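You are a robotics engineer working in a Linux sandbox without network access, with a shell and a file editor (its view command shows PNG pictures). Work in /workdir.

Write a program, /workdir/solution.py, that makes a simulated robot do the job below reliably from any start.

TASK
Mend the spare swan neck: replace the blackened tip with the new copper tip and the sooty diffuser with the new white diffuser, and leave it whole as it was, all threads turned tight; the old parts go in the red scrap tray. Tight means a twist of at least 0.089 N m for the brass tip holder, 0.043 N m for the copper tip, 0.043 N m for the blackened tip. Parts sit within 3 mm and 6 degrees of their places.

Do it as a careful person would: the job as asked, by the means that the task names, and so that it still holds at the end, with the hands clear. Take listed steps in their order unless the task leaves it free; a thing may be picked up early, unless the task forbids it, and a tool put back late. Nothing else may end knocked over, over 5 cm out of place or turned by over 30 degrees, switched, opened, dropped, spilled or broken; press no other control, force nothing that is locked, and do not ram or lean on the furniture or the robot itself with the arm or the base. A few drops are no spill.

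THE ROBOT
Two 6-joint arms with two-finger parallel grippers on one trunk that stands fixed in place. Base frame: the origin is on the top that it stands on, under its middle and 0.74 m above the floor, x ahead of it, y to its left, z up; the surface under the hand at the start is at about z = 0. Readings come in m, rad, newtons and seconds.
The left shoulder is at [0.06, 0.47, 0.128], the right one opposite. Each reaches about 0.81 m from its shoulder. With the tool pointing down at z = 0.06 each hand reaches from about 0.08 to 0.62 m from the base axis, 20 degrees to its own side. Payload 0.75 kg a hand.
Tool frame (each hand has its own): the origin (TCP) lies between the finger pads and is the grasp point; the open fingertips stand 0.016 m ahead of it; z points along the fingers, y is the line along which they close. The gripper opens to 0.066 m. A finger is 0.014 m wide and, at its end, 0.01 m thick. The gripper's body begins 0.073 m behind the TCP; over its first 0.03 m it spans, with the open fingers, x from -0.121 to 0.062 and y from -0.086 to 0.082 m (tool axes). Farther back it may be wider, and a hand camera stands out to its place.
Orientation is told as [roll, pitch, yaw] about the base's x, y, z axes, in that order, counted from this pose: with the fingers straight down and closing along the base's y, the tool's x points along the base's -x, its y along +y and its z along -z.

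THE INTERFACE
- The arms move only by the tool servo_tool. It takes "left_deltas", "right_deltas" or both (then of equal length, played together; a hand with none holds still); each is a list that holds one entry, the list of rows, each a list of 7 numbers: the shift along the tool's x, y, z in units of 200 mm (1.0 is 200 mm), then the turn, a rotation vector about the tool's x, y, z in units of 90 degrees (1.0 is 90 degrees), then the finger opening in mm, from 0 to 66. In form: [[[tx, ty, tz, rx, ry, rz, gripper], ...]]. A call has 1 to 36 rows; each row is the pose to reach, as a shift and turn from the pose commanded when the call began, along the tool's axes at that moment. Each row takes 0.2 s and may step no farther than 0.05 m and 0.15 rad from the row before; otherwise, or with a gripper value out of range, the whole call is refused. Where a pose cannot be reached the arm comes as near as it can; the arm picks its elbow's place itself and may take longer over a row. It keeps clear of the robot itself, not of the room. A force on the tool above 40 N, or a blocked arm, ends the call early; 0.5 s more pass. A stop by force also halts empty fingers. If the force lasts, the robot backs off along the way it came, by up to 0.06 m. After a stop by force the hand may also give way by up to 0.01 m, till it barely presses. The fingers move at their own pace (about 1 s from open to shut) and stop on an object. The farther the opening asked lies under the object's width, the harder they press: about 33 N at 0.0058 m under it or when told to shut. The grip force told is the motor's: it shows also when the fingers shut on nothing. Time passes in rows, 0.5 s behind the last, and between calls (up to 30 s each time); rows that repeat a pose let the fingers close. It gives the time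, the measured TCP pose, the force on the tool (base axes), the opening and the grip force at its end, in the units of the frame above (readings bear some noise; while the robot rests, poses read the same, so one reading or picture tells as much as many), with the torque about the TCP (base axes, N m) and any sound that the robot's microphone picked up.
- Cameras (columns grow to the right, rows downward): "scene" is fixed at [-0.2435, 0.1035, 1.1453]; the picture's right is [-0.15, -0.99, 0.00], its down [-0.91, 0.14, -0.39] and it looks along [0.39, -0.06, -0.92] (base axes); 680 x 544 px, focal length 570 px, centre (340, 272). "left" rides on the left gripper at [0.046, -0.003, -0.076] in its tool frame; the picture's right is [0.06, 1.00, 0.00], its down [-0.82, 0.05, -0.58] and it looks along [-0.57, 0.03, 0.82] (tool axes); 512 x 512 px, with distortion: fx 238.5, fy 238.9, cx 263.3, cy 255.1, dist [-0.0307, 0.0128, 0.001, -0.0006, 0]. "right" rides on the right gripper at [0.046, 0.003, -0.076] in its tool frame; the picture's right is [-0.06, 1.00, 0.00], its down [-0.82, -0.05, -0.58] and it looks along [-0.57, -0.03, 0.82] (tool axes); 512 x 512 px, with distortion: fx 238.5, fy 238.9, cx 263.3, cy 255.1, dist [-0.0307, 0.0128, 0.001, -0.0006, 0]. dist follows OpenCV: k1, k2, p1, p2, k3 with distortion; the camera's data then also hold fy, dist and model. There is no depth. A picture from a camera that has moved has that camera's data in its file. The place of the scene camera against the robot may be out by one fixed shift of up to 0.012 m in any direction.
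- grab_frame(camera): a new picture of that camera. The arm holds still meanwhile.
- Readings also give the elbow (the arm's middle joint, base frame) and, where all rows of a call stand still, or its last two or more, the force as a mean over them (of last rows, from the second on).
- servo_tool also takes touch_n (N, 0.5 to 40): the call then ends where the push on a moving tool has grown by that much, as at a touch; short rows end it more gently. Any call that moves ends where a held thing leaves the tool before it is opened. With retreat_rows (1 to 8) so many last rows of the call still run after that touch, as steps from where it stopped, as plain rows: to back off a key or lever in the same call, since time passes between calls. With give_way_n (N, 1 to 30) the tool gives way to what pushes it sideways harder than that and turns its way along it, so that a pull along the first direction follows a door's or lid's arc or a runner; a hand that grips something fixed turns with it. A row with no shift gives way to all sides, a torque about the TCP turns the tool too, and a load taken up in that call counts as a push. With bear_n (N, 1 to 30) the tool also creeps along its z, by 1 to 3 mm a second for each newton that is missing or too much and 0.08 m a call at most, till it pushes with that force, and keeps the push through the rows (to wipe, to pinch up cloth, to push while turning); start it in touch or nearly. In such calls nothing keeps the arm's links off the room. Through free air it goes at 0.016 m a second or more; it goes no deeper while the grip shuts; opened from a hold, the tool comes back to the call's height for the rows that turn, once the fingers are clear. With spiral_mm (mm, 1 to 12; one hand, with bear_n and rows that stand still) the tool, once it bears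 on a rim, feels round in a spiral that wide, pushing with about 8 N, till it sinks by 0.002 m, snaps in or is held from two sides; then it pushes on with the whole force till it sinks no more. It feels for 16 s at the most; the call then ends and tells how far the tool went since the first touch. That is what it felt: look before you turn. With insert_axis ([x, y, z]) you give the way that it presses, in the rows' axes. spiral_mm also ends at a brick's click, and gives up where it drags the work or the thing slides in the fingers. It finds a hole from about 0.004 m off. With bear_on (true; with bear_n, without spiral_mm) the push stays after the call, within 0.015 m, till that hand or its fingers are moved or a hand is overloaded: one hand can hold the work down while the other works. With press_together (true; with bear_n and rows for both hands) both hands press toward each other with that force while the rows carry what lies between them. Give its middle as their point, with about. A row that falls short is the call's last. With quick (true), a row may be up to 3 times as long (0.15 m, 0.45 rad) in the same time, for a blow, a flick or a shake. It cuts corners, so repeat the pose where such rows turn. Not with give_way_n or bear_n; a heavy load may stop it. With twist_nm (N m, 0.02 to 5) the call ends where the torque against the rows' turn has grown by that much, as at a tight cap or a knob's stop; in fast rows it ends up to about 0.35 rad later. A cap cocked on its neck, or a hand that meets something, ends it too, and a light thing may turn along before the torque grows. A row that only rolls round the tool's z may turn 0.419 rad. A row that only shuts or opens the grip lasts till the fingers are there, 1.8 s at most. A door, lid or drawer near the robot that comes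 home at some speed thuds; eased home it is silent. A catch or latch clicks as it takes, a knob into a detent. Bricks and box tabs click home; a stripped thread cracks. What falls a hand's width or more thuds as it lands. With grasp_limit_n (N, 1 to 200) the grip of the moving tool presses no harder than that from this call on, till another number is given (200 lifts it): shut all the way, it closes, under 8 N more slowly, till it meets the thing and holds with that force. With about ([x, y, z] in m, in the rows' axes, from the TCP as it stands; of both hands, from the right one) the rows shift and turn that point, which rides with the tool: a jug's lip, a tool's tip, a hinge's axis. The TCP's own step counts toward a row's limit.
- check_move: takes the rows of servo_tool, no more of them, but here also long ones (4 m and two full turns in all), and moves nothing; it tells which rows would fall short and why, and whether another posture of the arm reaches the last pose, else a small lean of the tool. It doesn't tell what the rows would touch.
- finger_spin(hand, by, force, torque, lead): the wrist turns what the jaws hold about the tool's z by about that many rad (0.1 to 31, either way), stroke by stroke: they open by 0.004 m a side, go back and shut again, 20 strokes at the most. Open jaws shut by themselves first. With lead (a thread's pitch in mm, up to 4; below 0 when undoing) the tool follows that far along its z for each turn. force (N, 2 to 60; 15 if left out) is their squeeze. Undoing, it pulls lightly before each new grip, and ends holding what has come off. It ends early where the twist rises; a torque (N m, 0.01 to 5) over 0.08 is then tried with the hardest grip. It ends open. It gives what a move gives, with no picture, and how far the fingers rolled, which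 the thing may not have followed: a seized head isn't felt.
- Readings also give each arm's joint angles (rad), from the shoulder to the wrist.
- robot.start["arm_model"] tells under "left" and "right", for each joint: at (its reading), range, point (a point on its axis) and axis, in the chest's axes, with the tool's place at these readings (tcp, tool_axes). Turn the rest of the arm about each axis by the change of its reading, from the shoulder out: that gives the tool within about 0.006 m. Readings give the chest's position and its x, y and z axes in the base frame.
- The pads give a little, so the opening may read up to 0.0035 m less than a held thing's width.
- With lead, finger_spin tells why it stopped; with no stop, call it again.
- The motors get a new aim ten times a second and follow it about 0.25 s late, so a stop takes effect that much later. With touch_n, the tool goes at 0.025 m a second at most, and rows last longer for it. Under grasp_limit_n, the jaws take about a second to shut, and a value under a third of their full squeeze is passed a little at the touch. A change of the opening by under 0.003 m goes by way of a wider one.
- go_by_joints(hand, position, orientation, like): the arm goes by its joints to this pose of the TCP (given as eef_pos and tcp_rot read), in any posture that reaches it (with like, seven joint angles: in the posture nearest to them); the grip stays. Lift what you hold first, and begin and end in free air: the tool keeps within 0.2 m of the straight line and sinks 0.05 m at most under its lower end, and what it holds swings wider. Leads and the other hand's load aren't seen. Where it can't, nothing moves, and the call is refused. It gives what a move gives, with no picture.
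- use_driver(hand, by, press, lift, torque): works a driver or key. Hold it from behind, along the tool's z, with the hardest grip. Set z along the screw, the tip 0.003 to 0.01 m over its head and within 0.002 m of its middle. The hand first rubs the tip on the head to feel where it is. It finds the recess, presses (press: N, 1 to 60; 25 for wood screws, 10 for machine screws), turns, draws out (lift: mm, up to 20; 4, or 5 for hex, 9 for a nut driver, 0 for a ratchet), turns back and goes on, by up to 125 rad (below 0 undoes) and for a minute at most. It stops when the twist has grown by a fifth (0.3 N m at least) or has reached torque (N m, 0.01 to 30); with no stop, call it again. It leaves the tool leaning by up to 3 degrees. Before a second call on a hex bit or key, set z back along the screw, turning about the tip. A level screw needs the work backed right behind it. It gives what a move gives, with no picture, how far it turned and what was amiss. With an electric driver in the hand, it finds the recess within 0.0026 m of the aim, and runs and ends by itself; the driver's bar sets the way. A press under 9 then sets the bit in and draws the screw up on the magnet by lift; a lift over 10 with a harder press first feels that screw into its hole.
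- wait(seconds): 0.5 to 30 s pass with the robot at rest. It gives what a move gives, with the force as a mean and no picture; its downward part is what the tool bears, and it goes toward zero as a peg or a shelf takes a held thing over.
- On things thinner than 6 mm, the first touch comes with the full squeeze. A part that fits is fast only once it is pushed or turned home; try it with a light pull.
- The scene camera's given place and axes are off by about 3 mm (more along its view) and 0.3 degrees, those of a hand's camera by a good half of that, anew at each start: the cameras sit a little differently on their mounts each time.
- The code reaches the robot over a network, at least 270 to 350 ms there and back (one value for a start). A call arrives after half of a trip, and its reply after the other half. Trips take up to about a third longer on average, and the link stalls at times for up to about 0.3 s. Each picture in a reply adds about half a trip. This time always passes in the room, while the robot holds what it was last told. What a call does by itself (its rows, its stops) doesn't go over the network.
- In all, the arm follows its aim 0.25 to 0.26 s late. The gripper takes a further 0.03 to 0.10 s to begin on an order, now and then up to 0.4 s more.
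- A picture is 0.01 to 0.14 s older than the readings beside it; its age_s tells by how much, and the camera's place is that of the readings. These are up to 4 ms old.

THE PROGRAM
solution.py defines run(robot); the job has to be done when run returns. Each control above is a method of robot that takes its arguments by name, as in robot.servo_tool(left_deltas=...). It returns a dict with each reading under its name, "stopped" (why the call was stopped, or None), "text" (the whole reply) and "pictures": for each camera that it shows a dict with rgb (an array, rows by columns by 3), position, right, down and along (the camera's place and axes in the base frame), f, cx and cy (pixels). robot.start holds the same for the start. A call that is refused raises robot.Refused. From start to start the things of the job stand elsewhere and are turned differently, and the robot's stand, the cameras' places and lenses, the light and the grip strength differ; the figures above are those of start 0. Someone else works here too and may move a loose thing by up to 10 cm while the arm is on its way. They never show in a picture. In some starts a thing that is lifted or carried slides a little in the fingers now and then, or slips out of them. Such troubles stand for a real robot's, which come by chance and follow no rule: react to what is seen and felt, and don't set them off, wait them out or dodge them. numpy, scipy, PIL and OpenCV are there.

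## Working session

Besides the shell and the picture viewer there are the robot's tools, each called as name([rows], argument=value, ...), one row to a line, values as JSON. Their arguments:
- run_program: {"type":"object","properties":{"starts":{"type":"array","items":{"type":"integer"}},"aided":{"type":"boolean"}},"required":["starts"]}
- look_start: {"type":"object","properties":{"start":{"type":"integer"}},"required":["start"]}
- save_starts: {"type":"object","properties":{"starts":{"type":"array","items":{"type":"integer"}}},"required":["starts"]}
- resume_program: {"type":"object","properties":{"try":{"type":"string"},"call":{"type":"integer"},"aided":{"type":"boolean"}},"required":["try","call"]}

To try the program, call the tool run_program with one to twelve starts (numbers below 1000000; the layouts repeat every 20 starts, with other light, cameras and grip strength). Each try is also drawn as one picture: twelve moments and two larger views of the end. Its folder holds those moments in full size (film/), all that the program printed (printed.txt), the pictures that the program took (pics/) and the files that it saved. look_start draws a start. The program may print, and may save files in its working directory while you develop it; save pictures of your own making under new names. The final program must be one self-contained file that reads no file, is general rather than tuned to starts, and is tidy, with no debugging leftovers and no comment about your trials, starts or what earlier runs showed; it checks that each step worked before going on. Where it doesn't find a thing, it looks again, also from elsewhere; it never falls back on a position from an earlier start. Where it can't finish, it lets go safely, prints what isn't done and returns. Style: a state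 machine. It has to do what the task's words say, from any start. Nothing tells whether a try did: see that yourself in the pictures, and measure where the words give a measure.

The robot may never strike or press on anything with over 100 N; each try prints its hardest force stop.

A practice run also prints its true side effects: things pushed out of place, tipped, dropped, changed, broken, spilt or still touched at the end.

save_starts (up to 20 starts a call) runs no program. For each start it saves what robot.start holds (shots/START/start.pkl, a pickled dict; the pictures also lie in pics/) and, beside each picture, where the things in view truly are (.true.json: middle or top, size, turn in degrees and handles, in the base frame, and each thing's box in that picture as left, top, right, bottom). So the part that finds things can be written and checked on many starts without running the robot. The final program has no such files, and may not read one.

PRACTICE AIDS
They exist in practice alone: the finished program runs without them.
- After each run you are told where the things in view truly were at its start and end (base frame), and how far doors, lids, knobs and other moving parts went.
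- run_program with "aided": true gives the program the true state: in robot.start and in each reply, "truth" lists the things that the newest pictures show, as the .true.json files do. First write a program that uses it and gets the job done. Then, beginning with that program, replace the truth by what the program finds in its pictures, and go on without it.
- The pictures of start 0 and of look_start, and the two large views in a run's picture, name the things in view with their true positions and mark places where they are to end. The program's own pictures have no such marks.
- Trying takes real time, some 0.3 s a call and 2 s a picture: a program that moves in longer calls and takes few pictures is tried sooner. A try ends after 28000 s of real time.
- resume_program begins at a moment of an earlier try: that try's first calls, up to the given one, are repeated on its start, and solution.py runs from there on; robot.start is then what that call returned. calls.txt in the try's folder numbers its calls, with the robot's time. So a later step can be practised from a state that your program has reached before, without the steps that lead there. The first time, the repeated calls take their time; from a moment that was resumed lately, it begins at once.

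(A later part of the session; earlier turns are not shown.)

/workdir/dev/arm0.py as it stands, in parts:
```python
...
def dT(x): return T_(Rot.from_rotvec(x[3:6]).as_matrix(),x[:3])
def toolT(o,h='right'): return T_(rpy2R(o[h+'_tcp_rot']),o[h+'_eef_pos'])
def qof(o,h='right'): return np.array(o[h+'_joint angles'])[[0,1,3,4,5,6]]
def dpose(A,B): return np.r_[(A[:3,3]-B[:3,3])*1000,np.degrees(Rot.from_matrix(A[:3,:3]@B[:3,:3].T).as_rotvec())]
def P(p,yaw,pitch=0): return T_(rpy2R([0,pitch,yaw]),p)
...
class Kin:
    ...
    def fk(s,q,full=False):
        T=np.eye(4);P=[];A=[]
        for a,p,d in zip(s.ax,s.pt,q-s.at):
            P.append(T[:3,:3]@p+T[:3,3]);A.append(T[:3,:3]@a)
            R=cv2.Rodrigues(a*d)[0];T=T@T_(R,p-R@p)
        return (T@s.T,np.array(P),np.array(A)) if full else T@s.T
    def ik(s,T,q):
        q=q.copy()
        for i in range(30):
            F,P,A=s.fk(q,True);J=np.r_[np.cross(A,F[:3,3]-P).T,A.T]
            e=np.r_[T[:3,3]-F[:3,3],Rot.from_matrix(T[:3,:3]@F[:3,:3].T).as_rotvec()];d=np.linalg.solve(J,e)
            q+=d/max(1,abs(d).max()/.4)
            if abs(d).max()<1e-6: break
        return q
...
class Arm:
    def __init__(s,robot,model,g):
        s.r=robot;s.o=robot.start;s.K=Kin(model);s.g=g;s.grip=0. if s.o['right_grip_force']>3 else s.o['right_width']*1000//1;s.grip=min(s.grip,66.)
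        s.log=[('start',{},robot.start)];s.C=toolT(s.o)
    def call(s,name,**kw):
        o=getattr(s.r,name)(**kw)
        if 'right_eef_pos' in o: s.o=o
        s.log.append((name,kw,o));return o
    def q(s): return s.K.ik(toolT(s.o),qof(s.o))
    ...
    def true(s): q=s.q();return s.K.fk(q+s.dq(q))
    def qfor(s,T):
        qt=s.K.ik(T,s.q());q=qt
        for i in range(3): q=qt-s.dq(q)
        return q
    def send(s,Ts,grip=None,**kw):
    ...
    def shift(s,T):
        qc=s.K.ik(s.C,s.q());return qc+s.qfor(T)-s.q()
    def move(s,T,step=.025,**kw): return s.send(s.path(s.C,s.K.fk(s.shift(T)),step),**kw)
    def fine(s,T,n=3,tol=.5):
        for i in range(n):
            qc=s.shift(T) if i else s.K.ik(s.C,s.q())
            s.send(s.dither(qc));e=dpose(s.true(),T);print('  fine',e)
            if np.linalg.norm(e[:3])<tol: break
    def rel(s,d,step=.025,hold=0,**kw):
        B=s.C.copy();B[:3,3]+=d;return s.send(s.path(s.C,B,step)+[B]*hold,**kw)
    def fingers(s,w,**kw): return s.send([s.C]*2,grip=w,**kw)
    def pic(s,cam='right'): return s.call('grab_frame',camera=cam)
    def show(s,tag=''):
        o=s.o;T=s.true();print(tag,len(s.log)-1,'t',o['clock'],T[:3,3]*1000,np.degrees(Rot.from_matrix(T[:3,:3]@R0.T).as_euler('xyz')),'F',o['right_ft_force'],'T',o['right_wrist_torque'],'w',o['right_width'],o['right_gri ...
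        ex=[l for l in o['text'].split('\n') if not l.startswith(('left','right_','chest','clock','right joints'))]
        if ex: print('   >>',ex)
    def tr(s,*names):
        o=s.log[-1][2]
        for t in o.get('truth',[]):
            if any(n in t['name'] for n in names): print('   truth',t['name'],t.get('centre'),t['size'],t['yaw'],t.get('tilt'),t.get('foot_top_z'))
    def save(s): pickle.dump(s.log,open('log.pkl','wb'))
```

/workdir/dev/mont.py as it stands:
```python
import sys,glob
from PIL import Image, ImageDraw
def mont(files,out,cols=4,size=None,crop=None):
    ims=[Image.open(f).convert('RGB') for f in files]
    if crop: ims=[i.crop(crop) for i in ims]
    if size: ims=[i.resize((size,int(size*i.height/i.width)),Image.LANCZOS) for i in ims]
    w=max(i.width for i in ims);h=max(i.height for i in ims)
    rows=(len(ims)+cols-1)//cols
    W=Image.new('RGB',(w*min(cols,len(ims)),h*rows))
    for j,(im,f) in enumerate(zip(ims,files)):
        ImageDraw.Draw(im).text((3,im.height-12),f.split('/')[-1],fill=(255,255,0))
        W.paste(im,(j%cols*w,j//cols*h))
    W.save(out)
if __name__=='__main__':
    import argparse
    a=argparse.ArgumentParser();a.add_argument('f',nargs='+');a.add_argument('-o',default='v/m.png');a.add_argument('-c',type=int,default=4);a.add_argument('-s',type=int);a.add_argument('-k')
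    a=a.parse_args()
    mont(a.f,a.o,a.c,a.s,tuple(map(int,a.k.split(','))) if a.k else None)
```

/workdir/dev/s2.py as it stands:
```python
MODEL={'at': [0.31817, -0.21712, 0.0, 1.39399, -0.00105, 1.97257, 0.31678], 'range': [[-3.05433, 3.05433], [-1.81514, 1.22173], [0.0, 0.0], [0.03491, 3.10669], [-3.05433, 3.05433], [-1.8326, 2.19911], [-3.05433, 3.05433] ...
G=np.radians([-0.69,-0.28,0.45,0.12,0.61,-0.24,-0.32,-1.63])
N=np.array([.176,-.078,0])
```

```bash
cd /workdir; cat >> dev/arm0.py <<'EOF'
WIDTH=np.array([12,38,22,10,13,13])*1e-3
def _fine(s,T,n=5,tol=.4,way=(0,0,-1),back=.008,ramp=4,first=True,verbose=True):
    for i in range(n):
        qt=s.qfor(T);B=T.copy();B[:3,3]+=np.array(way)*.01;sg=np.where(s.qfor(B)-qt>=0,1.,-1.);sg[[0,3,5]]=1
        qc=s.shift(T) if (i or not first) else s.K.ik(s.C,s.q())
        b=-sg*(WIDTH+back)
        s.send([s.K.fk(qc+b*f) for f in [1,1,1]+list(np.linspace(1,0,ramp+2)[1:]**1.5)+[0]]);e=dpose(s.true(),T)
        if verbose: print('  fine',e,(s.q()-qt)*1000,sg)
        if np.linalg.norm(e[:2])<tol and abs(e[2])<2*tol: break
Arm.fine=_fine
EOF
cat dev/arm0.py dev/s2.py - > solution.py <<'EOF'
def run(robot):
    a=Arm(robot,MODEL,G)
    for p,yaw in ((N+[0,0,.26],1.29),([.18,-.25,.2],1.0),([.2,-.28,.1],1.0)):
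        T=P(p,yaw)
        a.move(P([.2,-.24,.3],1.29));a.move(T)
        a.fine(T,n=5,tol=0)
        for k in range(5):
            a.rel([0,0,-.004],step=.001);T[2,3]-=.004;print('down',dpose(a.true(),T),(a.q()-a.qfor(T))*1000)
        a.call('wait',seconds=3);print(' wait',dpose(a.true(),T))
    a.save()
EOF
```

```text
(no output)
```

run_program(starts=[2], aided=true)

```text
start 2: the program ran to its end; ended at 93 s after 39 calls; force stops 0; side effects: none; picture: runs/007_start2/film.png
truly, at the start (base frame, m): swan neck holder middle [0.197, -0.062, 0.075], turned -143.0 degrees; white diffuser middle [0.168, -0.227, 0.028], turned -92.0 degrees; copper tip middle [0.087, -0.198, 0.015], turned -148.0 degrees; nickel gas shroud middle [0.176, -0.078, 0.154], turned -143.0 degrees; blackened tip middle [0.176, -0.078, 0.179], turned -143.0 degrees; red scrap tray top [0.137, 0.149, 0.004], turned -69.0 degrees; spares board middle [0.167, -0.255, 0.013], turned -92.0 degrees; neck leaflet middle [0.449, -0.071, 0.133], turned -101.0 degrees
truly, at the end (base frame, m): swan neck holder middle [0.197, -0.062, 0.075], turned -143.0 degrees; white diffuser middle [0.168, -0.227, 0.028], turned -92.0 degrees; copper tip middle [0.087, -0.198, 0.015], turned -148.0 degrees; nickel gas shroud middle [0.176, -0.078, 0.154], turned -143.0 degrees; blackened tip middle [0.176, -0.078, 0.179], turned -143.0 degrees; red scrap tray top [0.137, 0.149, 0.004], turned -69.0 degrees; spares board middle [0.167, -0.255, 0.013], turned -92.0 degrees; neck leaflet middle [0.449, -0.071, 0.133], turned -101.0 degrees; red scrap tray middle [0.137, 0.149, 0.014], turned -69.0 degrees
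.2 -0.2 -0. ] [ 3.4 -2.6  1.8 -3.  -3.4  3.6] [ 1. -1.  1.  1. -1.  1.]
  fine [ 0.4 -0.8 -0.1  0.2 -0.1 -0. ] [-1.6 -5.7  8.1  0.1 -6.6 -1. ] [ 1. -1.  1.  1. -1.  1.]
  fine [ 0.2  0.3  0.4 -0.4  0.1  0.1] [ -0.4   7.4 -11.7   0.   12.2  -1.8] [ 1. -1.  1.  1. -1.  1.]
  fine [ 0.2  0.1 -0.1  0.1 -0.1  0.1] [-0.  -1.1  1.8 -0.9 -2.9 -1.6] [ 1. -1.  1.  1. -1.  1.]
down [-0.8  0.2 -0.4  0.1 -0.   0.1] [ 1.9 -1.1  2.7  0.1 -2.8  0.5]
down [-0.9 -0.4 -0.2  0.1 -0.   0.1] [ 1.7 -3.4  5.3  0.1 -3.   0.3]
down [-0.5  0.3  1.6  0.3 -0.1  0.1] [ 1.2 -3.3 -0.9  0.1 -2.  -0.2]
down [-0.7  0.2  0.   0.1  0.   0.1] [ 1.3 -1.6  2.   1.1 -2.7  0.1]
down [-0.9 -0.  -0.3  0.1  0.   0.1] [ 1.6 -2.8  4.7  1.1 -4.1  0.4]
 wait [-1.3 -0.3 -0.2  0.1  0.   0.1]
  fine [ 1.2 -5.1  7.2  0.8 -0.6  0.1] [-12.6 -26.6  -2.   -2.2  11.6 -13.3] [ 1.  1.  1.  1. -1.  1.]
  fine [-0.3  0.6 -0.7  0.1  0.2 -0.1] [-0.7  1.9  0.8  3.9 -2.2  1. ] [ 1.  1.  1.  1. -1.  1.]
  fine [-0.   0.2  0.8 -0.1 -0.  -0.2] [ 1.4  1.6 -4.  -1.1  4.3  4.6] [ 1.  1.  1.  1. -1.  1.]
  fine [ 0.3 -0.5 -0.3  0.  -0.1 -0.1] [-1.1 -1.4  2.3 -1.3 -1.9  0.1] [ 1.  1.  1.  1. -1.  1.]
  fine [-0.1  0.1  0.3 -0.1 -0.   0.1] [ 1.6  0.7 -1.5 -1.1  1.8  0.8] [ 1.  1.  1.  1. -1.  1.]
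down [-1.  -0.3 -0.1 -0.1  0.   0.1] [ 4.  -1.   1.3 -1.1  1.7  3.2]
down [-0.4  0.4 -0.  -0.   0.   0. ] [ 2.3  1.  -0.8 -0.1  0.6  1.4]
down [-0.5  0.5 -0.2 -0.1  0.   0. ] [ 2.8  1.4 -0.4 -0.2 -0.1  2. ]
down [-1.1  0.   0.2 -0.2  0.1  0. ] [ 3.8  0.8 -1.2  0.1  4.3  3. ]
down [-0.6  1.1  0.9 -0.1  0.   0. ] [ 4.2  2.6 -5.1 -0.2  3.5  3.5]
 wait [-0.7  0.8 -0.1 -0.1  0.   0. ]
  fine [ 4.1  0.9  4.9  0.4 -0.4  0. ] [ -9.9  -4.  -14.6  -2.4   8.9  -9.1] [ 1.  1.  1.  1. -1.  1.]
  fine [ 0.6  0.5 -0.4 -0.1  0.2  0. ] [-2.5  5.2 -3.1  2.2  0.6 -3.7] [ 1.  1.  1.  1. -1.  1.]
  fine [-0.7  0.2  1.3  0.2 -0.3  0.1] [ 5.  -6.9  1.3 -2.9  0.1  5.1] [ 1.  1.  1.  1. -1.  1.]
  fine [ 0.6 -0.7 -1.6 -0.2  0.1 -0.3] [-3.7  5.2  1.3 -0.1 -2.   1.2] [ 1.  1.  1.  1. -1.  1.]
  fine [-0.7  0.6  0.6  0.1  0.1  0. ] [ 2.  -1.  -1.4  2.4  2.   0.7] [ 1.  1.  1.  1. -1.  1.]
down [-0.6  0.7  0.3  0.1  0.1  0. ] [ 1.9  0.1 -1.2  2.4  0.8  0.6]
down [-1.1  0.2  0.7  0.1  0.1  0. ] [ 2.4 -3.   0.1  2.4  2.7  1.1]
down [-0.8  0.4  1.3  0.1  0.1  0. ] [ 1.8 -2.9 -2.2  2.4  4.9  0.5]
down [-0.8  0.4  0.9  0.2  0.   0. ] [ 1.7 -3.7 -0.2  2.6  1.9  0.4]
down [-0.5  0.6 -0.3  0.1  0.1  0. ] [ 1.3  1.3 -0.1  2.4 -1.2 -0. ]
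 wait [-1.   0.3 -0.7 -0.   0.2  0. ]
```

```bash
cd /workdir; cat dev/arm0.py dev/s2.py - > solution.py <<'EOF'
def run(robot):
    a=Arm(robot,MODEL,G)
    y=1.29
    a.move(P([.2,-.24,.3],y));T=P(N+[0,0,.225],y);a.move(T);a.fine(T,n=3,verbose=False)
    a.move(P(N+[0,0,.152],y),step=.008,grip=45);a.show('at');a.pic()
    a.fingers(0);a.show('grip');a.pic()
    for k in range(7):
        a.rel([0,0,.006],step=.002);a.show('pull')
    a.pic();a.tr('shroud','swan')
    a.rel([0,0,.08],step=.01);a.show('up');a.pic();a.tr('shroud','swan','black','brass','sooty')
    a.move(P([.29,-.27,.27],y));a.move(P([.29,-.27,.06],y),step=.015);a.show('low');a.pic();a.tr('shroud')
    a.rel([0,0,-.04],step=.003,touch_n=4);a.show('touch');a.pic();a.tr('shroud')
    a.fingers(66);a.show('open');a.rel([0,0,.10],step=.015);a.pic();a.tr('shroud')
    a.move(P([.2,-.22,.27],1.57))
    for p, yaw, pit in (([N[0], -0.17, 0.2], 1.57, -0.6), ([N[0], -0.12, 0.18], 1.57, -0.9),([N[0], -0.10, 0.2], 1.57, -0.5),(N+[0,0,.225],y,0)):
        a.move(P(p,yaw,pit));a.call('wait',seconds=.5);a.pic()
    a.tr('shroud','swan','black','brass','sooty')
    a.save()
EOF
```

```text
(no output)
```

run_program(starts=[2], aided=true)

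```text
start 2: the program ran to its end; ended at 65 s after 40 calls; force stops 0; side effects: none; picture: runs/008_start2/film.png
truly, at the start (base frame, m): swan neck holder middle [0.197, -0.062, 0.075], turned -143.0 degrees; white diffuser middle [0.168, -0.227, 0.028], turned -92.0 degrees; copper tip middle [0.087, -0.198, 0.015], turned -148.0 degrees; nickel gas shroud middle [0.176, -0.078, 0.154], turned -143.0 degrees; blackened tip middle [0.176, -0.078, 0.179], turned -143.0 degrees; red scrap tray top [0.137, 0.149, 0.004], turned -69.0 degrees; spares board middle [0.167, -0.255, 0.013], turned -92.0 degrees; neck leaflet middle [0.449, -0.071, 0.133], turned -101.0 degrees
truly, at the end (base frame, m): swan neck holder middle [0.197, -0.062, 0.075], turned -143.0 degrees; white diffuser middle [0.168, -0.227, 0.028], turned -92.0 degrees; brass tip holder middle [0.176, -0.078, 0.157], turned -143.0 degrees; copper tip middle [0.087, -0.198, 0.015], turned -148.0 degrees; blackened tip middle [0.176, -0.078, 0.179], turned -143.0 degrees; sooty diffuser middle [0.176, -0.078, 0.136], turned -143.0 degrees; red scrap tray top [0.137, 0.149, 0.004], turned -69.0 degrees; spares board middle [0.167, -0.255, 0.013], turned -92.0 degrees; neck leaflet middle [0.449, -0.071, 0.133], turned -101.0 degrees; red scrap tray middle [0.137, 0.149, 0.014], turned -69.0 degrees
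2 -0.4 73.7] F [1.1, -0.9, -3.3] T [0.13, -0.06, 0.03] w 0.0269 32.8 None
   >> ['heard: pop']
pull 15 t 28.4 [175.7 -79.  187.9] [ 0.2 -0.4 73.7] F [-0.3, -3.0, -4.3] T [0.08, -0.04, 0.01] w 0.0269 32.6 None
pull 16 t 29.9 [175.4 -78.8 193.9] [ 0.2 -0.2 73.7] F [-0.2, -1.4, -3.2] T [0.11, -0.12, 0.02] w 0.0269 32.7 None
   truth swan neck holder [0.197, -0.062, 0.075] [0.163, 0.11, 0.15] -143.0 0 [0.0, 0.15]
   truth nickel gas shroud [0.174, -0.078, 0.182] [0.028, 0.028, 0.084] -144.0 1 [0.14, 0.225]
up 18 t 33.1 [174.5 -78.8 282.2] [ 0.2 -1.5 73.9] F [-0.4, -3.8, -3.6] T [0.1, -0.05, 0.02] w 0.0269 32.6 None
   truth swan neck holder [0.197, -0.062, 0.075] [0.163, 0.11, 0.15] -143.0 0 [0.0, 0.15]
   truth brass tip holder [0.176, -0.078, 0.157] [0.015, 0.017, 0.026] -143.0 0 [0.144, 0.17]
   truth nickel gas shroud [0.174, -0.078, 0.271] [0.028, 0.028, 0.084] -144.0 2 [0.228, 0.313]
   truth blackened tip [0.176, -0.078, 0.179] [0.01, 0.01, 0.03] -143.0 0 [0.164, 0.194]
   truth sooty diffuser [0.176, -0.078, 0.136] [0.02, 0.02, 0.016] -143.0 0 [0.128, 0.144]
low 21 t 39.9 [ 293.4 -271.    70.1] [-1.1 -1.3 73.6] F [1.1, 0.3, -0.4] T [-0.07, 0.11, -0.01] w 0.0269 33.2 None
   truth nickel gas shroud [0.294, -0.268, 0.056] [0.028, 0.028, 0.084] -144.0 2 [0.014, 0.099]
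touch 23 t 42.8 [ 293.7 -271.2   55.4] [-1.1 -1.2 73.6] F [-0.9, -0.9, -1.9] T [0.1, -0.06, -0.01] w 0.0269 33.2 stopped in row 7 (right hand): the force on the tool changed by as much as was asked; the commanded pose now lies on the row's line, as far along as the tool got
   >> ["stopped in row 7 (right hand): the force on the tool changed by as much as was asked; the commanded pose now lies on the row's line, as far along as the tool got"]
   truth nickel gas shroud [0.294, -0.268, 0.042] [0.028, 0.028, 0.084] -144.0 1 [0.0, 0.085]
open 25 t 45.2 [ 292.9 -272.    55.3] [-1.  -0.9 73.7] F [-0.7, -0.4, -1.3] T [0.11, -0.05, -0.01] w 0.0655 0.0 None
   truth nickel gas shroud [0.294, -0.268, 0.042] [0.028, 0.028, 0.084] -144.0 0 [0.0, 0.084]
   truth swan neck holder [0.197, -0.062, 0.075] [0.163, 0.11, 0.15] -143.0 0 [0.0, 0.15]
   truth brass tip holder [0.176, -0.078, 0.157] [0.015, 0.017, 0.026] -143.0 0 [0.144, 0.17]
   truth nickel gas shroud [0.294, -0.268, 0.042] [0.028, 0.028, 0.084] -144.0 0 [0.0, 0.084]
   truth blackened tip [0.176, -0.078, 0.179] [0.01, 0.01, 0.03] -143.0 0 [0.164, 0.194]
   truth sooty diffuser [0.176, -0.078, 0.136] [0.02, 0.02, 0.016] -143.0 0 [0.128, 0.144]
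```

```bash
cd /workdir; R=$(ls -d runs/* | tail -1); head -14 $R/printed.txt; python3 dev/mont.py $(ls $R/pics/*right.png | tail -11) -c 4 -k 110,40,410,400 -s 450
```

```text
at 6 t 16.5 [176.6 -78.7 166.2] [ 0.2 -1.8 73.7] F [0.2, -0.2, 2.3] T [-0.11, -0.01, 0.0] w 0.0451 0.0 None
grip 8 t 18.5 [177.1 -78.8 165.5] [ 0.2 -1.8 73.6] F [0.7, -1.5, 12.0] T [-0.28, -0.01, 0.0] w 0.027 32.4 None
pull 10 t 20.5 [177.  -78.8 165.6] [ 0.2 -1.8 73.6] F [1.1, -0.5, -4.7] T [0.23, -0.08, -0.02] w 0.027 32.9 None
pull 11 t 22.1 [176.9 -80.  165.8] [ 0.1 -1.2 73.7] F [2.4, -1.0, -11.8] T [0.29, -0.14, 0.05] w 0.0269 33.4 None
pull 12 t 23.6 [177.1 -80.1 170.6] [ 0.1 -0.8 73.7] F [1.8, -1.9, -7.3] T [0.14, -0.1, 0.02] w 0.0269 32.9 None
pull 13 t 25.1 [176.9 -79.7 176.1] [ 0.1 -0.5 73.7] F [0.0, -2.8, -3.6] T [0.08, -0.03, 0.01] w 0.0269 33.1 None
pull 14 t 26.7 [176.  -79.1 183. ] [ 0.2 -0.4 73.7] F [1.1, -0.9, -3.3] T [0.13, -0.06, 0.03] w 0.0269 32.8 None
   >> ['heard: pop']
pull 15 t 28.4 [175.7 -79.  187.9] [ 0.2 -0.4 73.7] F [-0.3, -3.0, -4.3] T [0.08, -0.04, 0.01] w 0.0269 32.6 None
pull 16 t 29.9 [175.4 -78.8 193.9] [ 0.2 -0.2 73.7] F [-0.2, -1.4, -3.2] T [0.11, -0.12, 0.02] w 0.0269 32.7 None
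   truth swan neck holder [0.197, -0.062, 0.075] [0.163, 0.11, 0.15] -143.0 0 [0.0, 0.15]
   truth nickel gas shroud [0.174, -0.078, 0.182] [0.028, 0.028, 0.084] -144.0 1 [0.14, 0.225]
up 18 t 33.1 [174.5 -78.8 282.2] [ 0.2 -1.5 73.9] F [-0.4, -3.8, -3.6] T [0.1, -0.05, 0.02] w 0.0269 32.6 None
   truth swan neck holder [0.197, -0.062, 0.075] [0.163, 0.11, 0.15] -143.0 0 [0.0, 0.15]
```

View /workdir/v/m.png

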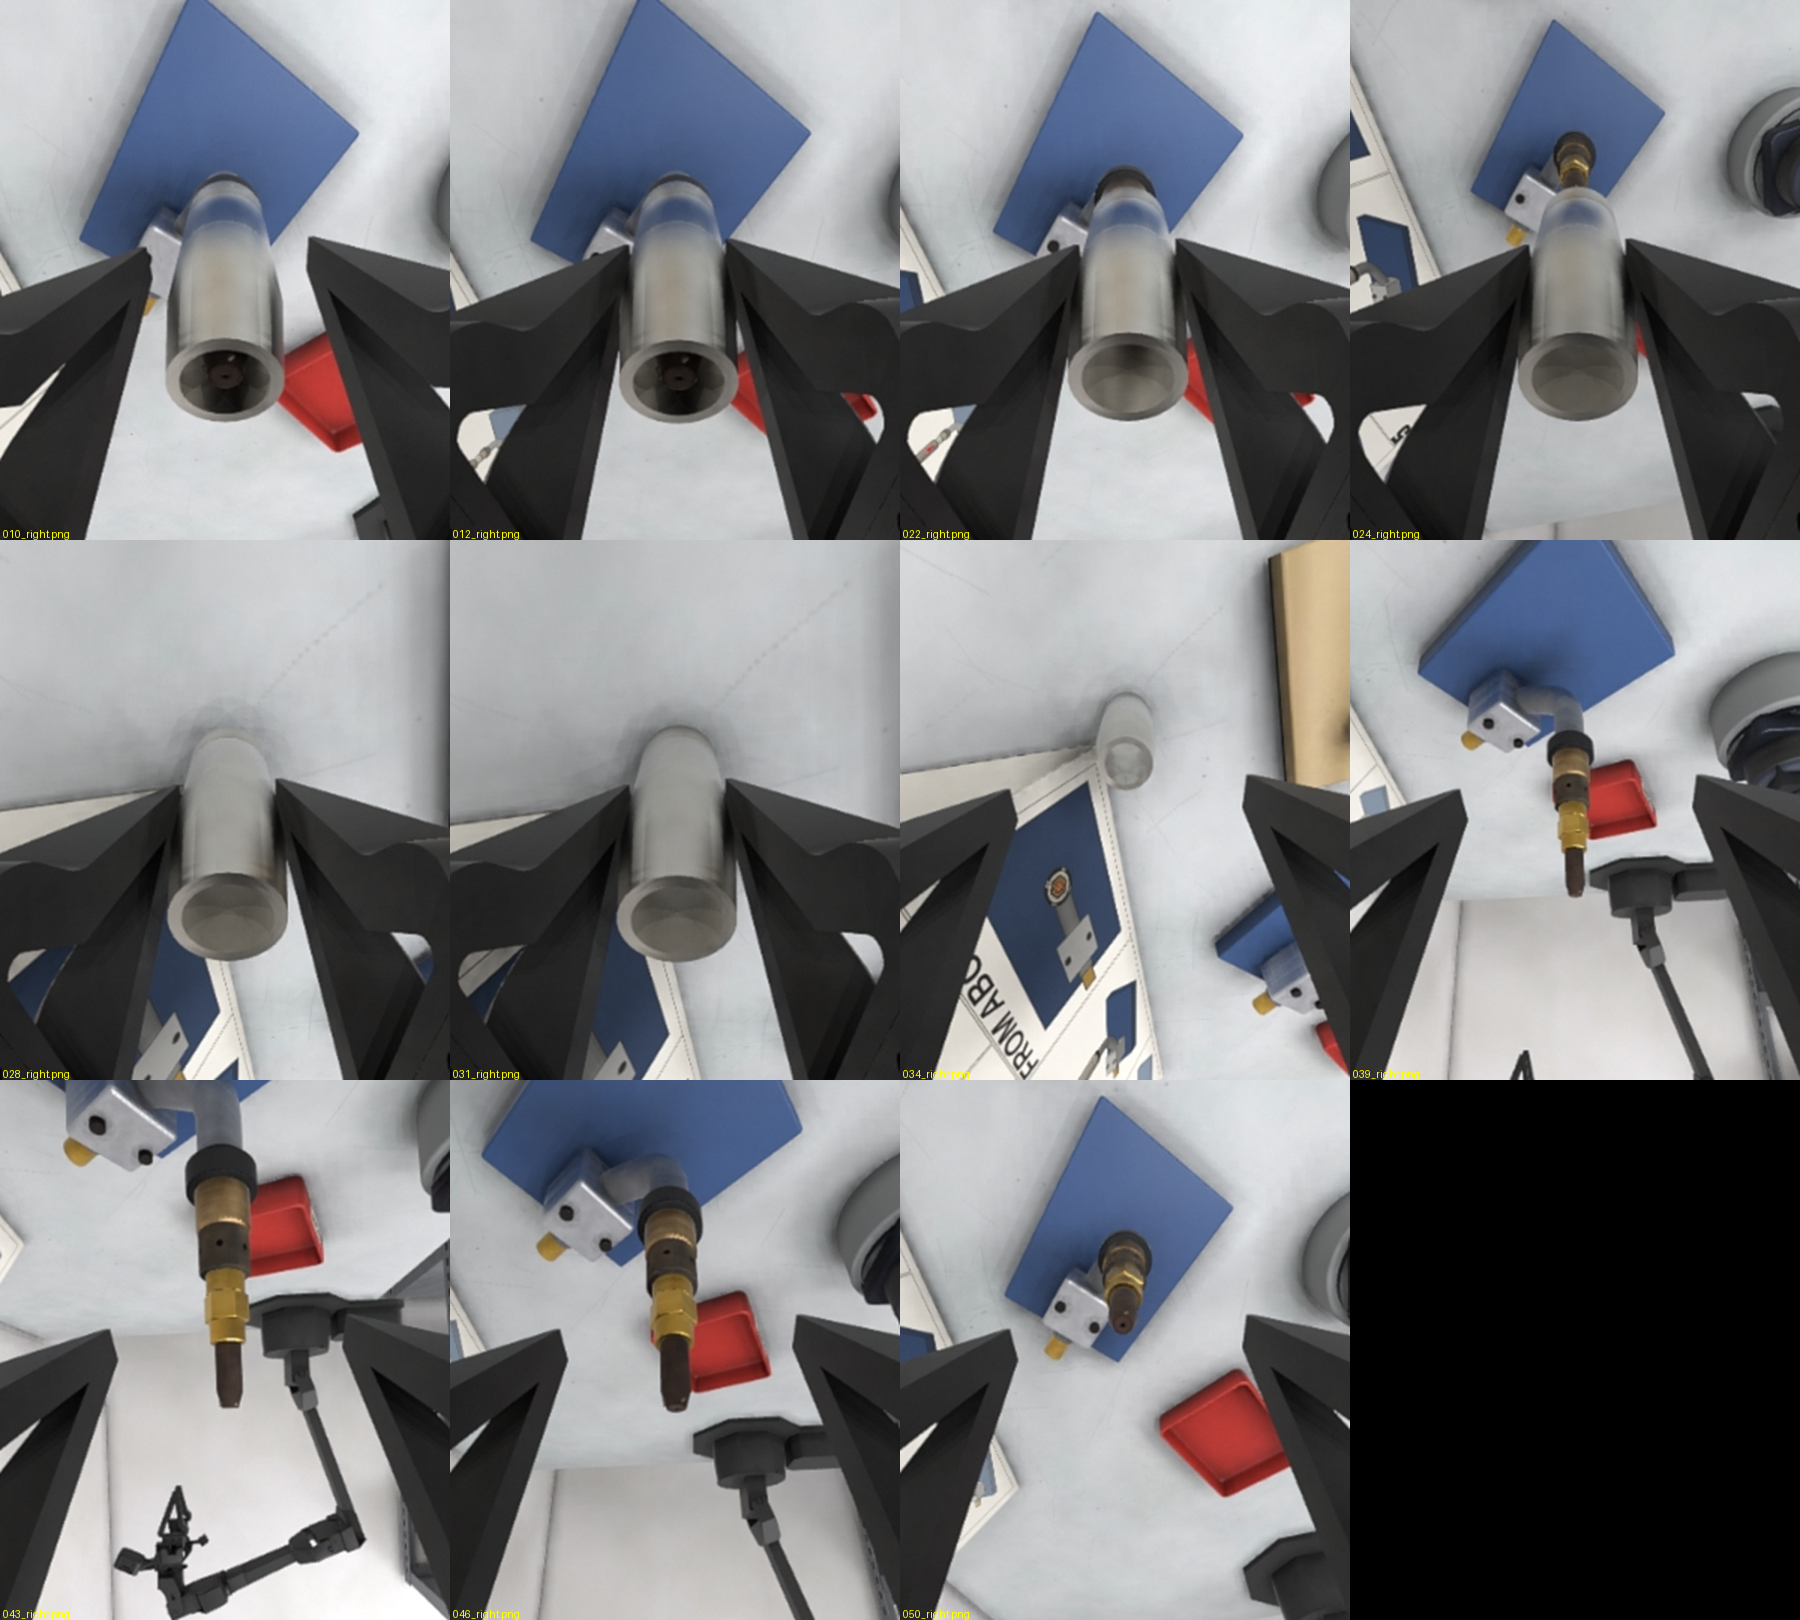

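```bash
cd /workdir; cat >> dev/arm0.py <<'EOF'
def _go(s,T,step=.01,n=3,tol=.5,way=(0,0,-1)):
    s.move(T,step);s.fine(T,n=n,tol=tol,first=False,verbose=False,way=way);print('  go',dpose(s.true(),T))
Arm.go=_go
def _spin(s,**kw):
    s.call('finger_spin',hand='right',**kw);s.C=toolT(s.o);s.grip=0. if s.o['right_grip_force']>3 else s.o['right_width']*1000;s.show('spin')
Arm.spin=_spin
EOF
cat dev/arm0.py dev/s2.py - > solution.py <<'EOF'
def run(robot):
    a=Arm(robot,MODEL,G)
    a.call('wait',seconds=.5);a.C=toolT(a.o)
    y=1.29
    a.grip=25.
    a.go(P(N+[0,0,.215],y));a.go(P(N+[0,0,.190],y));a.show('at');a.pic()
    a.fingers(0);a.show('grip');a.pic()
    for k in range(4):
        a.spin(by=-12,lead=-1.0,force=30);a.pic();a.tr('black','brass','swan')
        if a.o['right_grip_force']>3: break
    a.save()
EOF
sed -i "s/s.grip=0. if s.o\['right_grip_force'\]>3 else s.o\['right_width'\]\*1000\/\/1;s.grip=min(s.grip,66.)/s.log=[];s.o=s.o if 'right_width' in s.o else s.call('wait',seconds=.5);s.grip=0. if s.o['right_grip_force']>3 else min(66.,s.o['right_width']*1000\/\/1)/" dev/arm0.py solution.py
```

```text
(no output)
```

resume_program(try="runs/008_start2", call=40, aided=true)

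```text
start 2: the program ran to its end; ended at 243 s after 17 calls; force stops 0; side effects: none; picture: runs/009_start2/film.png
truly, at the start (base frame, m): swan neck holder middle [0.197, -0.062, 0.075], turned -143.0 degrees; white diffuser middle [0.168, -0.227, 0.028], turned -92.0 degrees; copper tip middle [0.087, -0.198, 0.015], turned -148.0 degrees; nickel gas shroud middle [0.176, -0.078, 0.154], turned -143.0 degrees; blackened tip middle [0.176, -0.078, 0.179], turned -143.0 degrees; red scrap tray top [0.137, 0.149, 0.004], turned -69.0 degrees; spares board middle [0.167, -0.255, 0.013], turned -92.0 degrees; neck leaflet middle [0.449, -0.071, 0.133], turned -101.0 degrees
truly, at the end (base frame, m): swan neck holder middle [0.197, -0.062, 0.075], turned -143.0 degrees; white diffuser middle [0.168, -0.227, 0.028], turned -92.0 degrees; brass tip holder middle [0.176, -0.078, 0.162], turned 174.0 degrees; copper tip middle [0.087, -0.198, 0.015], turned -148.0 degrees; nickel gas shroud middle [0.294, -0.268, 0.042], turned -145.0 degrees; blackened tip middle [0.176, -0.078, 0.184], turned 174.0 degrees; sooty diffuser middle [0.176, -0.078, 0.136], turned -143.0 degrees; red scrap tray top [0.137, 0.149, 0.004], turned -69.0 degrees; spares board middle [0.167, -0.255, 0.013], turned -92.0 degrees; neck leaflet middle [0.449, -0.071, 0.133], turned -101.0 degrees; red scrap tray middle [0.137, 0.149, 0.014], turned -69.0 degrees
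  go [0.5 0.  0.4 0.1 0.1 0. ]
  go [-0.3 -0.2  0.1  0.2 -0.2 -0.3]
at 8 t 80.3 [175.7 -78.2 190.1] [-0.1 -0.2 73.6] F [0.0, 1.2, 0.4] T [-0.13, 0.0, 0.0] w 0.0254 0.0 None
grip 10 t 82.5 [177.1 -78.6 189.3] [-0.1 -0.2 73.5] F [2.1, -3.0, 1.0] T [0.0, -0.11, 0.05] w 0.0083 32.5 None
spin 12 t 134.9 [174.4 -79.7 199.9] [   1.1   -0.9 -140.9] F [-0.7, 0.1, -0.6] T [0.05, -0.01, -0.02] w 0.0157 0.1 None
   >> ['fingers rolled: -12.008', 'strokes: 5']
   truth swan neck holder [0.197, -0.062, 0.075] [0.163, 0.11, 0.15] -143.0 0 [0.0, 0.15]
   truth brass tip holder [0.176, -0.078, 0.159] [0.015, 0.017, 0.026] 177.0 0 [0.146, 0.172]
   truth blackened tip [0.176, -0.078, 0.181] [0.01, 0.01, 0.03] 177.0 0 [0.166, 0.196]
spin 14 t 195.4 [176.  -78.9 203.9] [   1.7   -0.2 -175.2] F [-0.3, 1.7, 0.3] T [-0.06, 0.05, -0.04] w 0.0157 0.1 None
   >> ['fingers rolled: -12.008', 'strokes: 5']
   truth swan neck holder [0.197, -0.062, 0.075] [0.163, 0.11, 0.15] -143.0 0 [0.0, 0.15]
   truth brass tip holder [0.176, -0.078, 0.162] [0.015, 0.017, 0.026] 140.0 0 [0.149, 0.175]
   truth blackened tip [0.176, -0.078, 0.184] [0.01, 0.01, 0.03] 140.0 0 [0.169, 0.199]
spin 16 t 242.4 [177.7 -75.8 215.5] [-0.9  0.8 43.7] F [-0.4, -2.1, -1.2] T [0.1, -0.01, 0.01] w 0.0 26.1 the grip shut on nothing
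   >> ['fingers rolled: -6.981', 'strokes: 3', 'stopped: the grip shut on nothing']
   truth swan neck holder [0.197, -0.062, 0.075] [0.163, 0.11, 0.15] -143.0 0 [0.0, 0.15]
   truth brass tip holder [0.176, -0.078, 0.162] [0.015, 0.017, 0.026] 174.0 0 [0.149, 0.175]
   truth blackened tip [0.176, -0.078, 0.184] [0.01, 0.01, 0.03] 174.0 0 [0.169, 0.199]
```

```bash
cd /workdir; cat runs/009_start2/calls.txt | sed -n '38,54p' | tr '\n' ';'; cat >> dev/arm0.py <<'EOF'
def _roll(s,ang,rate=.02,dz=0,hold=0,**kw):
    n=int(np.ceil(abs(ang)/rate));A=s.C
    return s.send([A@dT(np.r_[0,0,dz,0,0,ang]*(i+1)/n) for i in range(n)]+[A@dT(np.r_[0,0,dz,0,0,ang])]*hold,**kw)
Arm.roll=_roll
EOF
cat dev/arm0.py dev/s2.py - > solution.py <<'EOF'
def run(robot):
    a=Arm(robot,MODEL,G)
    for k in range(14):
        a.roll(-.03 if k<10 else -.2,rate=.006 if k<10 else .04,hold=4);a.show('r')
        if k%3==1: a.pic();a.tr('black','brass')
    a.save()
EOF
```

```text
38 60.9 s servo_tool;39 62.2 s wait;40 62.6 s grab_frame;41 64.2 s wait;42 65.2 s servo_tool;43 67.9 s servo_tool;44 70.6 s servo_tool;45 73.4 s servo_tool;46 74.9 s servo_tool;47 77.6 s servo_tool;48 80.3 s servo_tool;49 80.6 s grab_frame;50 82.5 s servo_tool;51 82.8 s grab_frame;52 134.9 s finger_spin;53 135.3 s grab_frame;54 195.4 s finger_spin;
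```

resume_program(try="runs/009_start2", call=51, aided=true)

```text
start 2: the program ran to its end; ended at 123 s after 19 calls; force stops 0; side effects: tn old tip is still touched; picture: runs/010_start2/film.png
truly, at the start (base frame, m): swan neck holder middle [0.197, -0.062, 0.075], turned -143.0 degrees; white diffuser middle [0.168, -0.227, 0.028], turned -92.0 degrees; copper tip middle [0.087, -0.198, 0.015], turned -148.0 degrees; nickel gas shroud middle [0.176, -0.078, 0.154], turned -143.0 degrees; blackened tip middle [0.176, -0.078, 0.179], turned -143.0 degrees; red scrap tray top [0.137, 0.149, 0.004], turned -69.0 degrees; spares board middle [0.167, -0.255, 0.013], turned -92.0 degrees; neck leaflet middle [0.449, -0.071, 0.133], turned -101.0 degrees
truly, at the end (base frame, m): swan neck holder middle [0.197, -0.062, 0.075], turned -143.0 degrees; white diffuser middle [0.168, -0.227, 0.028], turned -92.0 degrees; brass tip holder middle [0.176, -0.078, 0.157], turned -86.0 degrees; copper tip middle [0.087, -0.198, 0.015], turned -148.0 degrees; blackened tip middle [0.176, -0.078, 0.179], turned -86.0 degrees; sooty diffuser middle [0.176, -0.078, 0.136], turned -143.0 degrees; red scrap tray top [0.137, 0.149, 0.004], turned -69.0 degrees; spares board middle [0.167, -0.255, 0.013], turned -92.0 degrees; neck leaflet middle [0.449, -0.071, 0.133], turned -101.0 degrees; red scrap tray middle [0.137, 0.149, 0.014], turned -69.0 degrees
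r 1 t 85.5 [177.1 -78.3 189.7] [-0.  -0.  75.3] F [0.2, -3.2, -0.6] T [0.07, -0.06, 0.07] w 0.0082 33.0 None
r 2 t 88.1 [177.1 -78.3 189.6] [-0.2  0.  76.8] F [-0.2, -3.6, 1.0] T [0.12, -0.02, -0.02] w 0.0084 33.0 None
   truth brass tip holder [0.176, -0.078, 0.157] [0.015, 0.017, 0.026] -143.0 0 [0.144, 0.17]
   truth blackened tip [0.176, -0.078, 0.179] [0.01, 0.01, 0.03] -143.0 0 [0.164, 0.194]
r 4 t 91.3 [177.1 -78.3 189.6] [-0.2  0.2 78.4] F [1.2, -2.1, 5.3] T [0.02, -0.01, -0.03] w 0.0084 32.7 None
r 5 t 94.0 [177.1 -78.3 189.6] [-0.3  0.1 80. ] F [0.3, 0.2, 9.7] T [-0.07, 0.11, 0.01] w 0.0084 33.4 None
r 6 t 96.6 [177.  -78.3 189.6] [-0.3  0.1 81.8] F [0.0, -4.0, -0.2] T [0.08, 0.0, -0.05] w 0.0084 33.2 None
   truth brass tip holder [0.176, -0.078, 0.157] [0.015, 0.017, 0.026] -140.0 0 [0.144, 0.17]
   truth blackened tip [0.176, -0.078, 0.179] [0.01, 0.01, 0.03] -140.0 0 [0.164, 0.194]
r 8 t 99.8 [177.1 -78.3 189.6] [-0.1  0.1 83.5] F [0.7, -0.1, 6.5] T [-0.09, 0.02, -0.02] w 0.0084 32.8 None
r 9 t 102.5 [177.  -78.3 189.6] [-0.3  0.1 85.3] F [0.3, 0.6, 5.6] T [-0.08, 0.1, -0.04] w 0.0084 33.4 None
r 10 t 105.1 [177.  -78.3 189.6] [-0.2  0.1 87. ] F [0.7, -1.0, 4.6] T [0.01, -0.04, -0.05] w 0.0084 33.1 None
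   truth brass tip holder [0.176, -0.078, 0.157] [0.015, 0.017, 0.026] -135.0 0 [0.144, 0.17]
   truth blackened tip [0.176, -0.078, 0.179] [0.01, 0.01, 0.03] -135.0 0 [0.164, 0.194]
r 12 t 108.3 [177.  -78.3 189.6] [-0.2  0.2 88.9] F [0.4, -2.4, 1.8] T [0.07, -0.09, -0.03] w 0.0084 33.5 None
r 13 t 111.0 [177.  -78.3 189.6] [-0.   0.1 90.5] F [1.3, -2.3, 5.9] T [-0.1, -0.05, -0.03] w 0.0084 32.6 None
r 14 t 113.7 [176.8 -78.3 189.7] [ -0.2   0.3 101.9] F [-0.2, -2.6, 10.4] T [-0.23, 0.02, -0.02] w 0.0084 33.2 None
   truth brass tip holder [0.176, -0.078, 0.157] [0.015, 0.017, 0.026] -120.0 0 [0.144, 0.17]
   truth blackened tip [0.176, -0.078, 0.179] [0.01, 0.01, 0.03] -120.0 0 [0.164, 0.194]
r 16 t 116.9 [176.7 -78.3 189.7] [ -0.1   0.3 113.4] F [0.3, -0.5, 9.4] T [-0.1, 0.06, -0.01] w 0.0084 32.6 None
r 17 t 119.5 [176.7 -78.5 189.4] [ -0.1   0.3 124.6] F [0.2, -3.9, 7.4] T [-0.05, 0.03, 0.01] w 0.0084 33.3 None
r 18 t 122.2 [176.6 -78.6 189.5] [  0.1   0.3 136.6] F [1.1, -3.6, 5.6] T [-0.06, -0.13, 0.01] w 0.0084 33.2 None
   truth brass tip holder [0.176, -0.078, 0.157] [0.015, 0.017, 0.026] -86.0 0 [0.144, 0.17]
   truth blackened tip [0.176, -0.078, 0.179] [0.01, 0.01, 0.03] -86.0 0 [0.164, 0.194]
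```

```bash
cd /workdir; cat >> dev/arm0.py <<'EOF'
def _yw(s,*names):
    s.pic();o=s.o
    print('  roll %.1f'%np.degrees(qof(o)[5]),'Tz',o['right_wrist_torque'][2],'w',o['right_width'],[l for l in o['text'].split('\n') if l.startswith(('heard','stopped'))],[(t['name'][:5],t['centre'],t['yaw'],t['tilt']) for t in s.log[-1][2]['truth'] if any(n in t['name'] for n in names)])
Arm.yw=_yw
EOF
cat dev/arm0.py dev/s2.py - > solution.py <<'EOF'
def run(robot):
    a=Arm(robot,MODEL,G)
    a.fingers(30)
    y=np.radians(-143+180+30+0)
    a.go(P(N+[0,0,.168],y));a.fingers(0);a.show('grip')
    for k in range(12):
        a.roll(.06,rate=.015,hold=8);a.yw('black','brass')
    a.fingers(30);a.go(P(N+[0,0,.19],y));a.fingers(0);a.yw('black','brass')
    for k in range(8):
        a.roll(-.06,rate=.015,hold=8);a.yw('black','brass')
    a.save()
EOF
```

```text
(no output)
```

resume_program(try="runs/009_start2", call=49, aided=true)

```text
start 2: the program ran to its end; ended at 181 s after 52 calls; force stops 0; side effects: tn old tip is still touched; picture: runs/011_start2/film.png
truly, at the start (base frame, m): swan neck holder middle [0.197, -0.062, 0.075], turned -143.0 degrees; white diffuser middle [0.168, -0.227, 0.028], turned -92.0 degrees; copper tip middle [0.087, -0.198, 0.015], turned -148.0 degrees; nickel gas shroud middle [0.176, -0.078, 0.154], turned -143.0 degrees; blackened tip middle [0.176, -0.078, 0.179], turned -143.0 degrees; red scrap tray top [0.137, 0.149, 0.004], turned -69.0 degrees; spares board middle [0.167, -0.255, 0.013], turned -92.0 degrees; neck leaflet middle [0.449, -0.071, 0.133], turned -101.0 degrees
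truly, at the end (base frame, m): swan neck holder middle [0.197, -0.062, 0.075], turned -143.0 degrees; white diffuser middle [0.168, -0.227, 0.028], turned -92.0 degrees; brass tip holder middle [0.176, -0.078, 0.157], turned -165.0 degrees; copper tip middle [0.087, -0.198, 0.015], turned -148.0 degrees; blackened tip middle [0.176, -0.078, 0.179], turned -141.0 degrees; sooty diffuser middle [0.176, -0.078, 0.136], turned -143.0 degrees; red scrap tray top [0.137, 0.149, 0.004], turned -69.0 degrees; spares board middle [0.167, -0.255, 0.013], turned -92.0 degrees; neck leaflet middle [0.449, -0.071, 0.133], turned -101.0 degrees; red scrap tray middle [0.137, 0.149, 0.014], turned -69.0 degrees
 [0.176, -0.078, 0.157], -149.0, 0), ('black', [0.176, -0.078, 0.179], -149.0, 0)]
  roll 16.6 Tz 0.09 w 0.0138 [] [('brass', [0.176, -0.078, 0.157], -152.0, 0), ('black', [0.176, -0.078, 0.179], -152.0, 0)]
  roll 19.8 Tz 0.13 w 0.0138 [] [('brass', [0.176, -0.078, 0.157], -155.0, 0), ('black', [0.176, -0.078, 0.179], -155.0, 0)]
  roll 23.1 Tz 0.18 w 0.0139 [] [('brass', [0.176, -0.078, 0.157], -157.0, 0), ('black', [0.176, -0.078, 0.179], -157.0, 0)]
  roll 26.6 Tz 0.18 w 0.0139 [] [('brass', [0.176, -0.078, 0.157], -159.0, 0), ('black', [0.176, -0.078, 0.179], -159.0, 0)]
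  roll 29.5 Tz 0.26 w 0.0138 [] [('brass', [0.176, -0.078, 0.157], -161.0, 0), ('black', [0.176, -0.078, 0.179], -161.0, 0)]
  roll 33.3 Tz 0.25 w 0.014 [] [('brass', [0.176, -0.078, 0.157], -163.0, 0), ('black', [0.176, -0.078, 0.179], -163.0, 0)]
  roll 36.8 Tz 0.26 w 0.0143 [] [('brass', [0.176, -0.078, 0.157], -164.0, 0), ('black', [0.176, -0.078, 0.179], -164.0, 0)]
  roll 39.9 Tz 0.25 w 0.0147 [] [('brass', [0.176, -0.078, 0.157], -164.0, 0), ('black', [0.176, -0.078, 0.179], -164.0, 0)]
  roll 43.5 Tz 0.28 w 0.0146 [] [('brass', [0.176, -0.078, 0.157], -165.0, 0), ('black', [0.176, -0.078, 0.179], -165.0, 0)]
  roll 47.3 Tz 0.24 w 0.015 [] [('brass', [0.176, -0.078, 0.157], -166.0, 0), ('black', [0.176, -0.078, 0.179], -166.0, 0)]
  go [-0.   0.1  0.1  0.  -0.  -0.1]
  roll 6.9 Tz 0.0 w 0.0085 [] [('brass', [0.176, -0.078, 0.157], -166.0, 0), ('black', [0.176, -0.078, 0.179], -166.0, 0)]
  roll 3.8 Tz -0.06 w 0.0085 [] [('brass', [0.176, -0.078, 0.157], -166.0, 0), ('black', [0.176, -0.078, 0.179], -164.0, 0)]
  roll 0.7 Tz -0.05 w 0.0085 [] [('brass', [0.176, -0.078, 0.157], -166.0, 0), ('black', [0.176, -0.078, 0.179], -161.0, 0)]
  roll -2.8 Tz -0.03 w 0.0085 [] [('brass', [0.176, -0.078, 0.157], -166.0, 0), ('black', [0.176, -0.078, 0.179], -158.0, 0)]
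  roll -6.3 Tz -0.02 w 0.0085 [] [('brass', [0.176, -0.078, 0.157], -165.0, 0), ('black', [0.176, -0.078, 0.179], -155.0, 0)]
  roll -9.8 Tz -0.05 w 0.0085 [] [('brass', [0.176, -0.078, 0.157], -165.0, 0), ('black', [0.176, -0.078, 0.179], -152.0, 0)]
  roll -13.0 Tz -0.07 w 0.0085 [] [('brass', [0.176, -0.078, 0.157], -165.0, 0), ('black', [0.176, -0.078, 0.179], -149.0, 0)]
  roll -16.8 Tz -0.05 w 0.0085 [] [('brass', [0.176, -0.078, 0.157], -165.0, 0), ('black', [0.176, -0.078, 0.179], -145.0, 0)]
  roll -20.3 Tz -0.05 w 0.0085 [] [('brass', [0.176, -0.078, 0.157], -165.0, 0), ('black', [0.176, -0.078, 0.179], -141.0, 0)]
```

```bash
cd /workdir; head -5 runs/011_start2/printed.txt | cut -c1-150; tail -1 runs/011_start2/calls.txt; cat >> dev/arm0.py <<'EOF'
def _rollto(s,q6,**kw):
    return s.roll(q6-qof(s.o)[5],**kw)
Arm.rollto=_rollto
def Tq6(a,p,q6):
    q=a.qfor(P(p,1.2));return P(p,1.2-(q6-q[5]))
EOF
cat dev/arm0.py dev/s2.py - > solution.py <<'EOF'
def run(robot):
    a=Arm(robot,MODEL,G)
    z=.190
    for k in range(9):
        a.fingers(20);a.rollto(2.8,rate=.4)
        a.go(Tq6(a,N+[0,0,z],2.8),n=2,way=(0,0,1));a.fingers(0);a.show('grip')
        a.roll(-5.6,rate=.3,dz=-.0009);a.show('rolled');a.yw('black','brass');z+=.0009
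        z0=a.true()[2,3];a.rel([0,0,.014],step=.002,hold=2);a.show('pull');a.yw('black')
        if a.true()[2,3]-z0>.006 and a.o['right_ft_force'][2]>-5: break
        a.rel([0,0,-.014],step=.004)
    a.save()
EOF
```

```text
  go [ 0.7 -0.  -0.5 -0.2  0.1 -0.4]
grip 6 t 93.1 [177.6 -78.  167.3] [-0.2  0.1 66.5] F [0.2, -0.8, 7.9] T [-0.08, 0.0, 0.04] w 0.0138 32.9 None
  roll 10.0 Tz 0.02 w 0.0138 [] [('brass', [0.176, -0.078, 0.157], -146.0, 0), ('black', [0.176, -0.078, 0.179], -146.0, 0)]
  roll 13.5 Tz 0.05 w 0.0138 [] [('brass', [0.176, -0.078, 0.157], -149.0, 0), ('black', [0.176, -0.078, 0.179], -149.0, 0)]
  roll 16.6 Tz 0.09 w 0.0138 [] [('brass', [0.176, -0.078, 0.157], -152.0, 0), ('black', [0.176, -0.078, 0.179], -152.0, 0)]
101 180.6 s grab_frame
```

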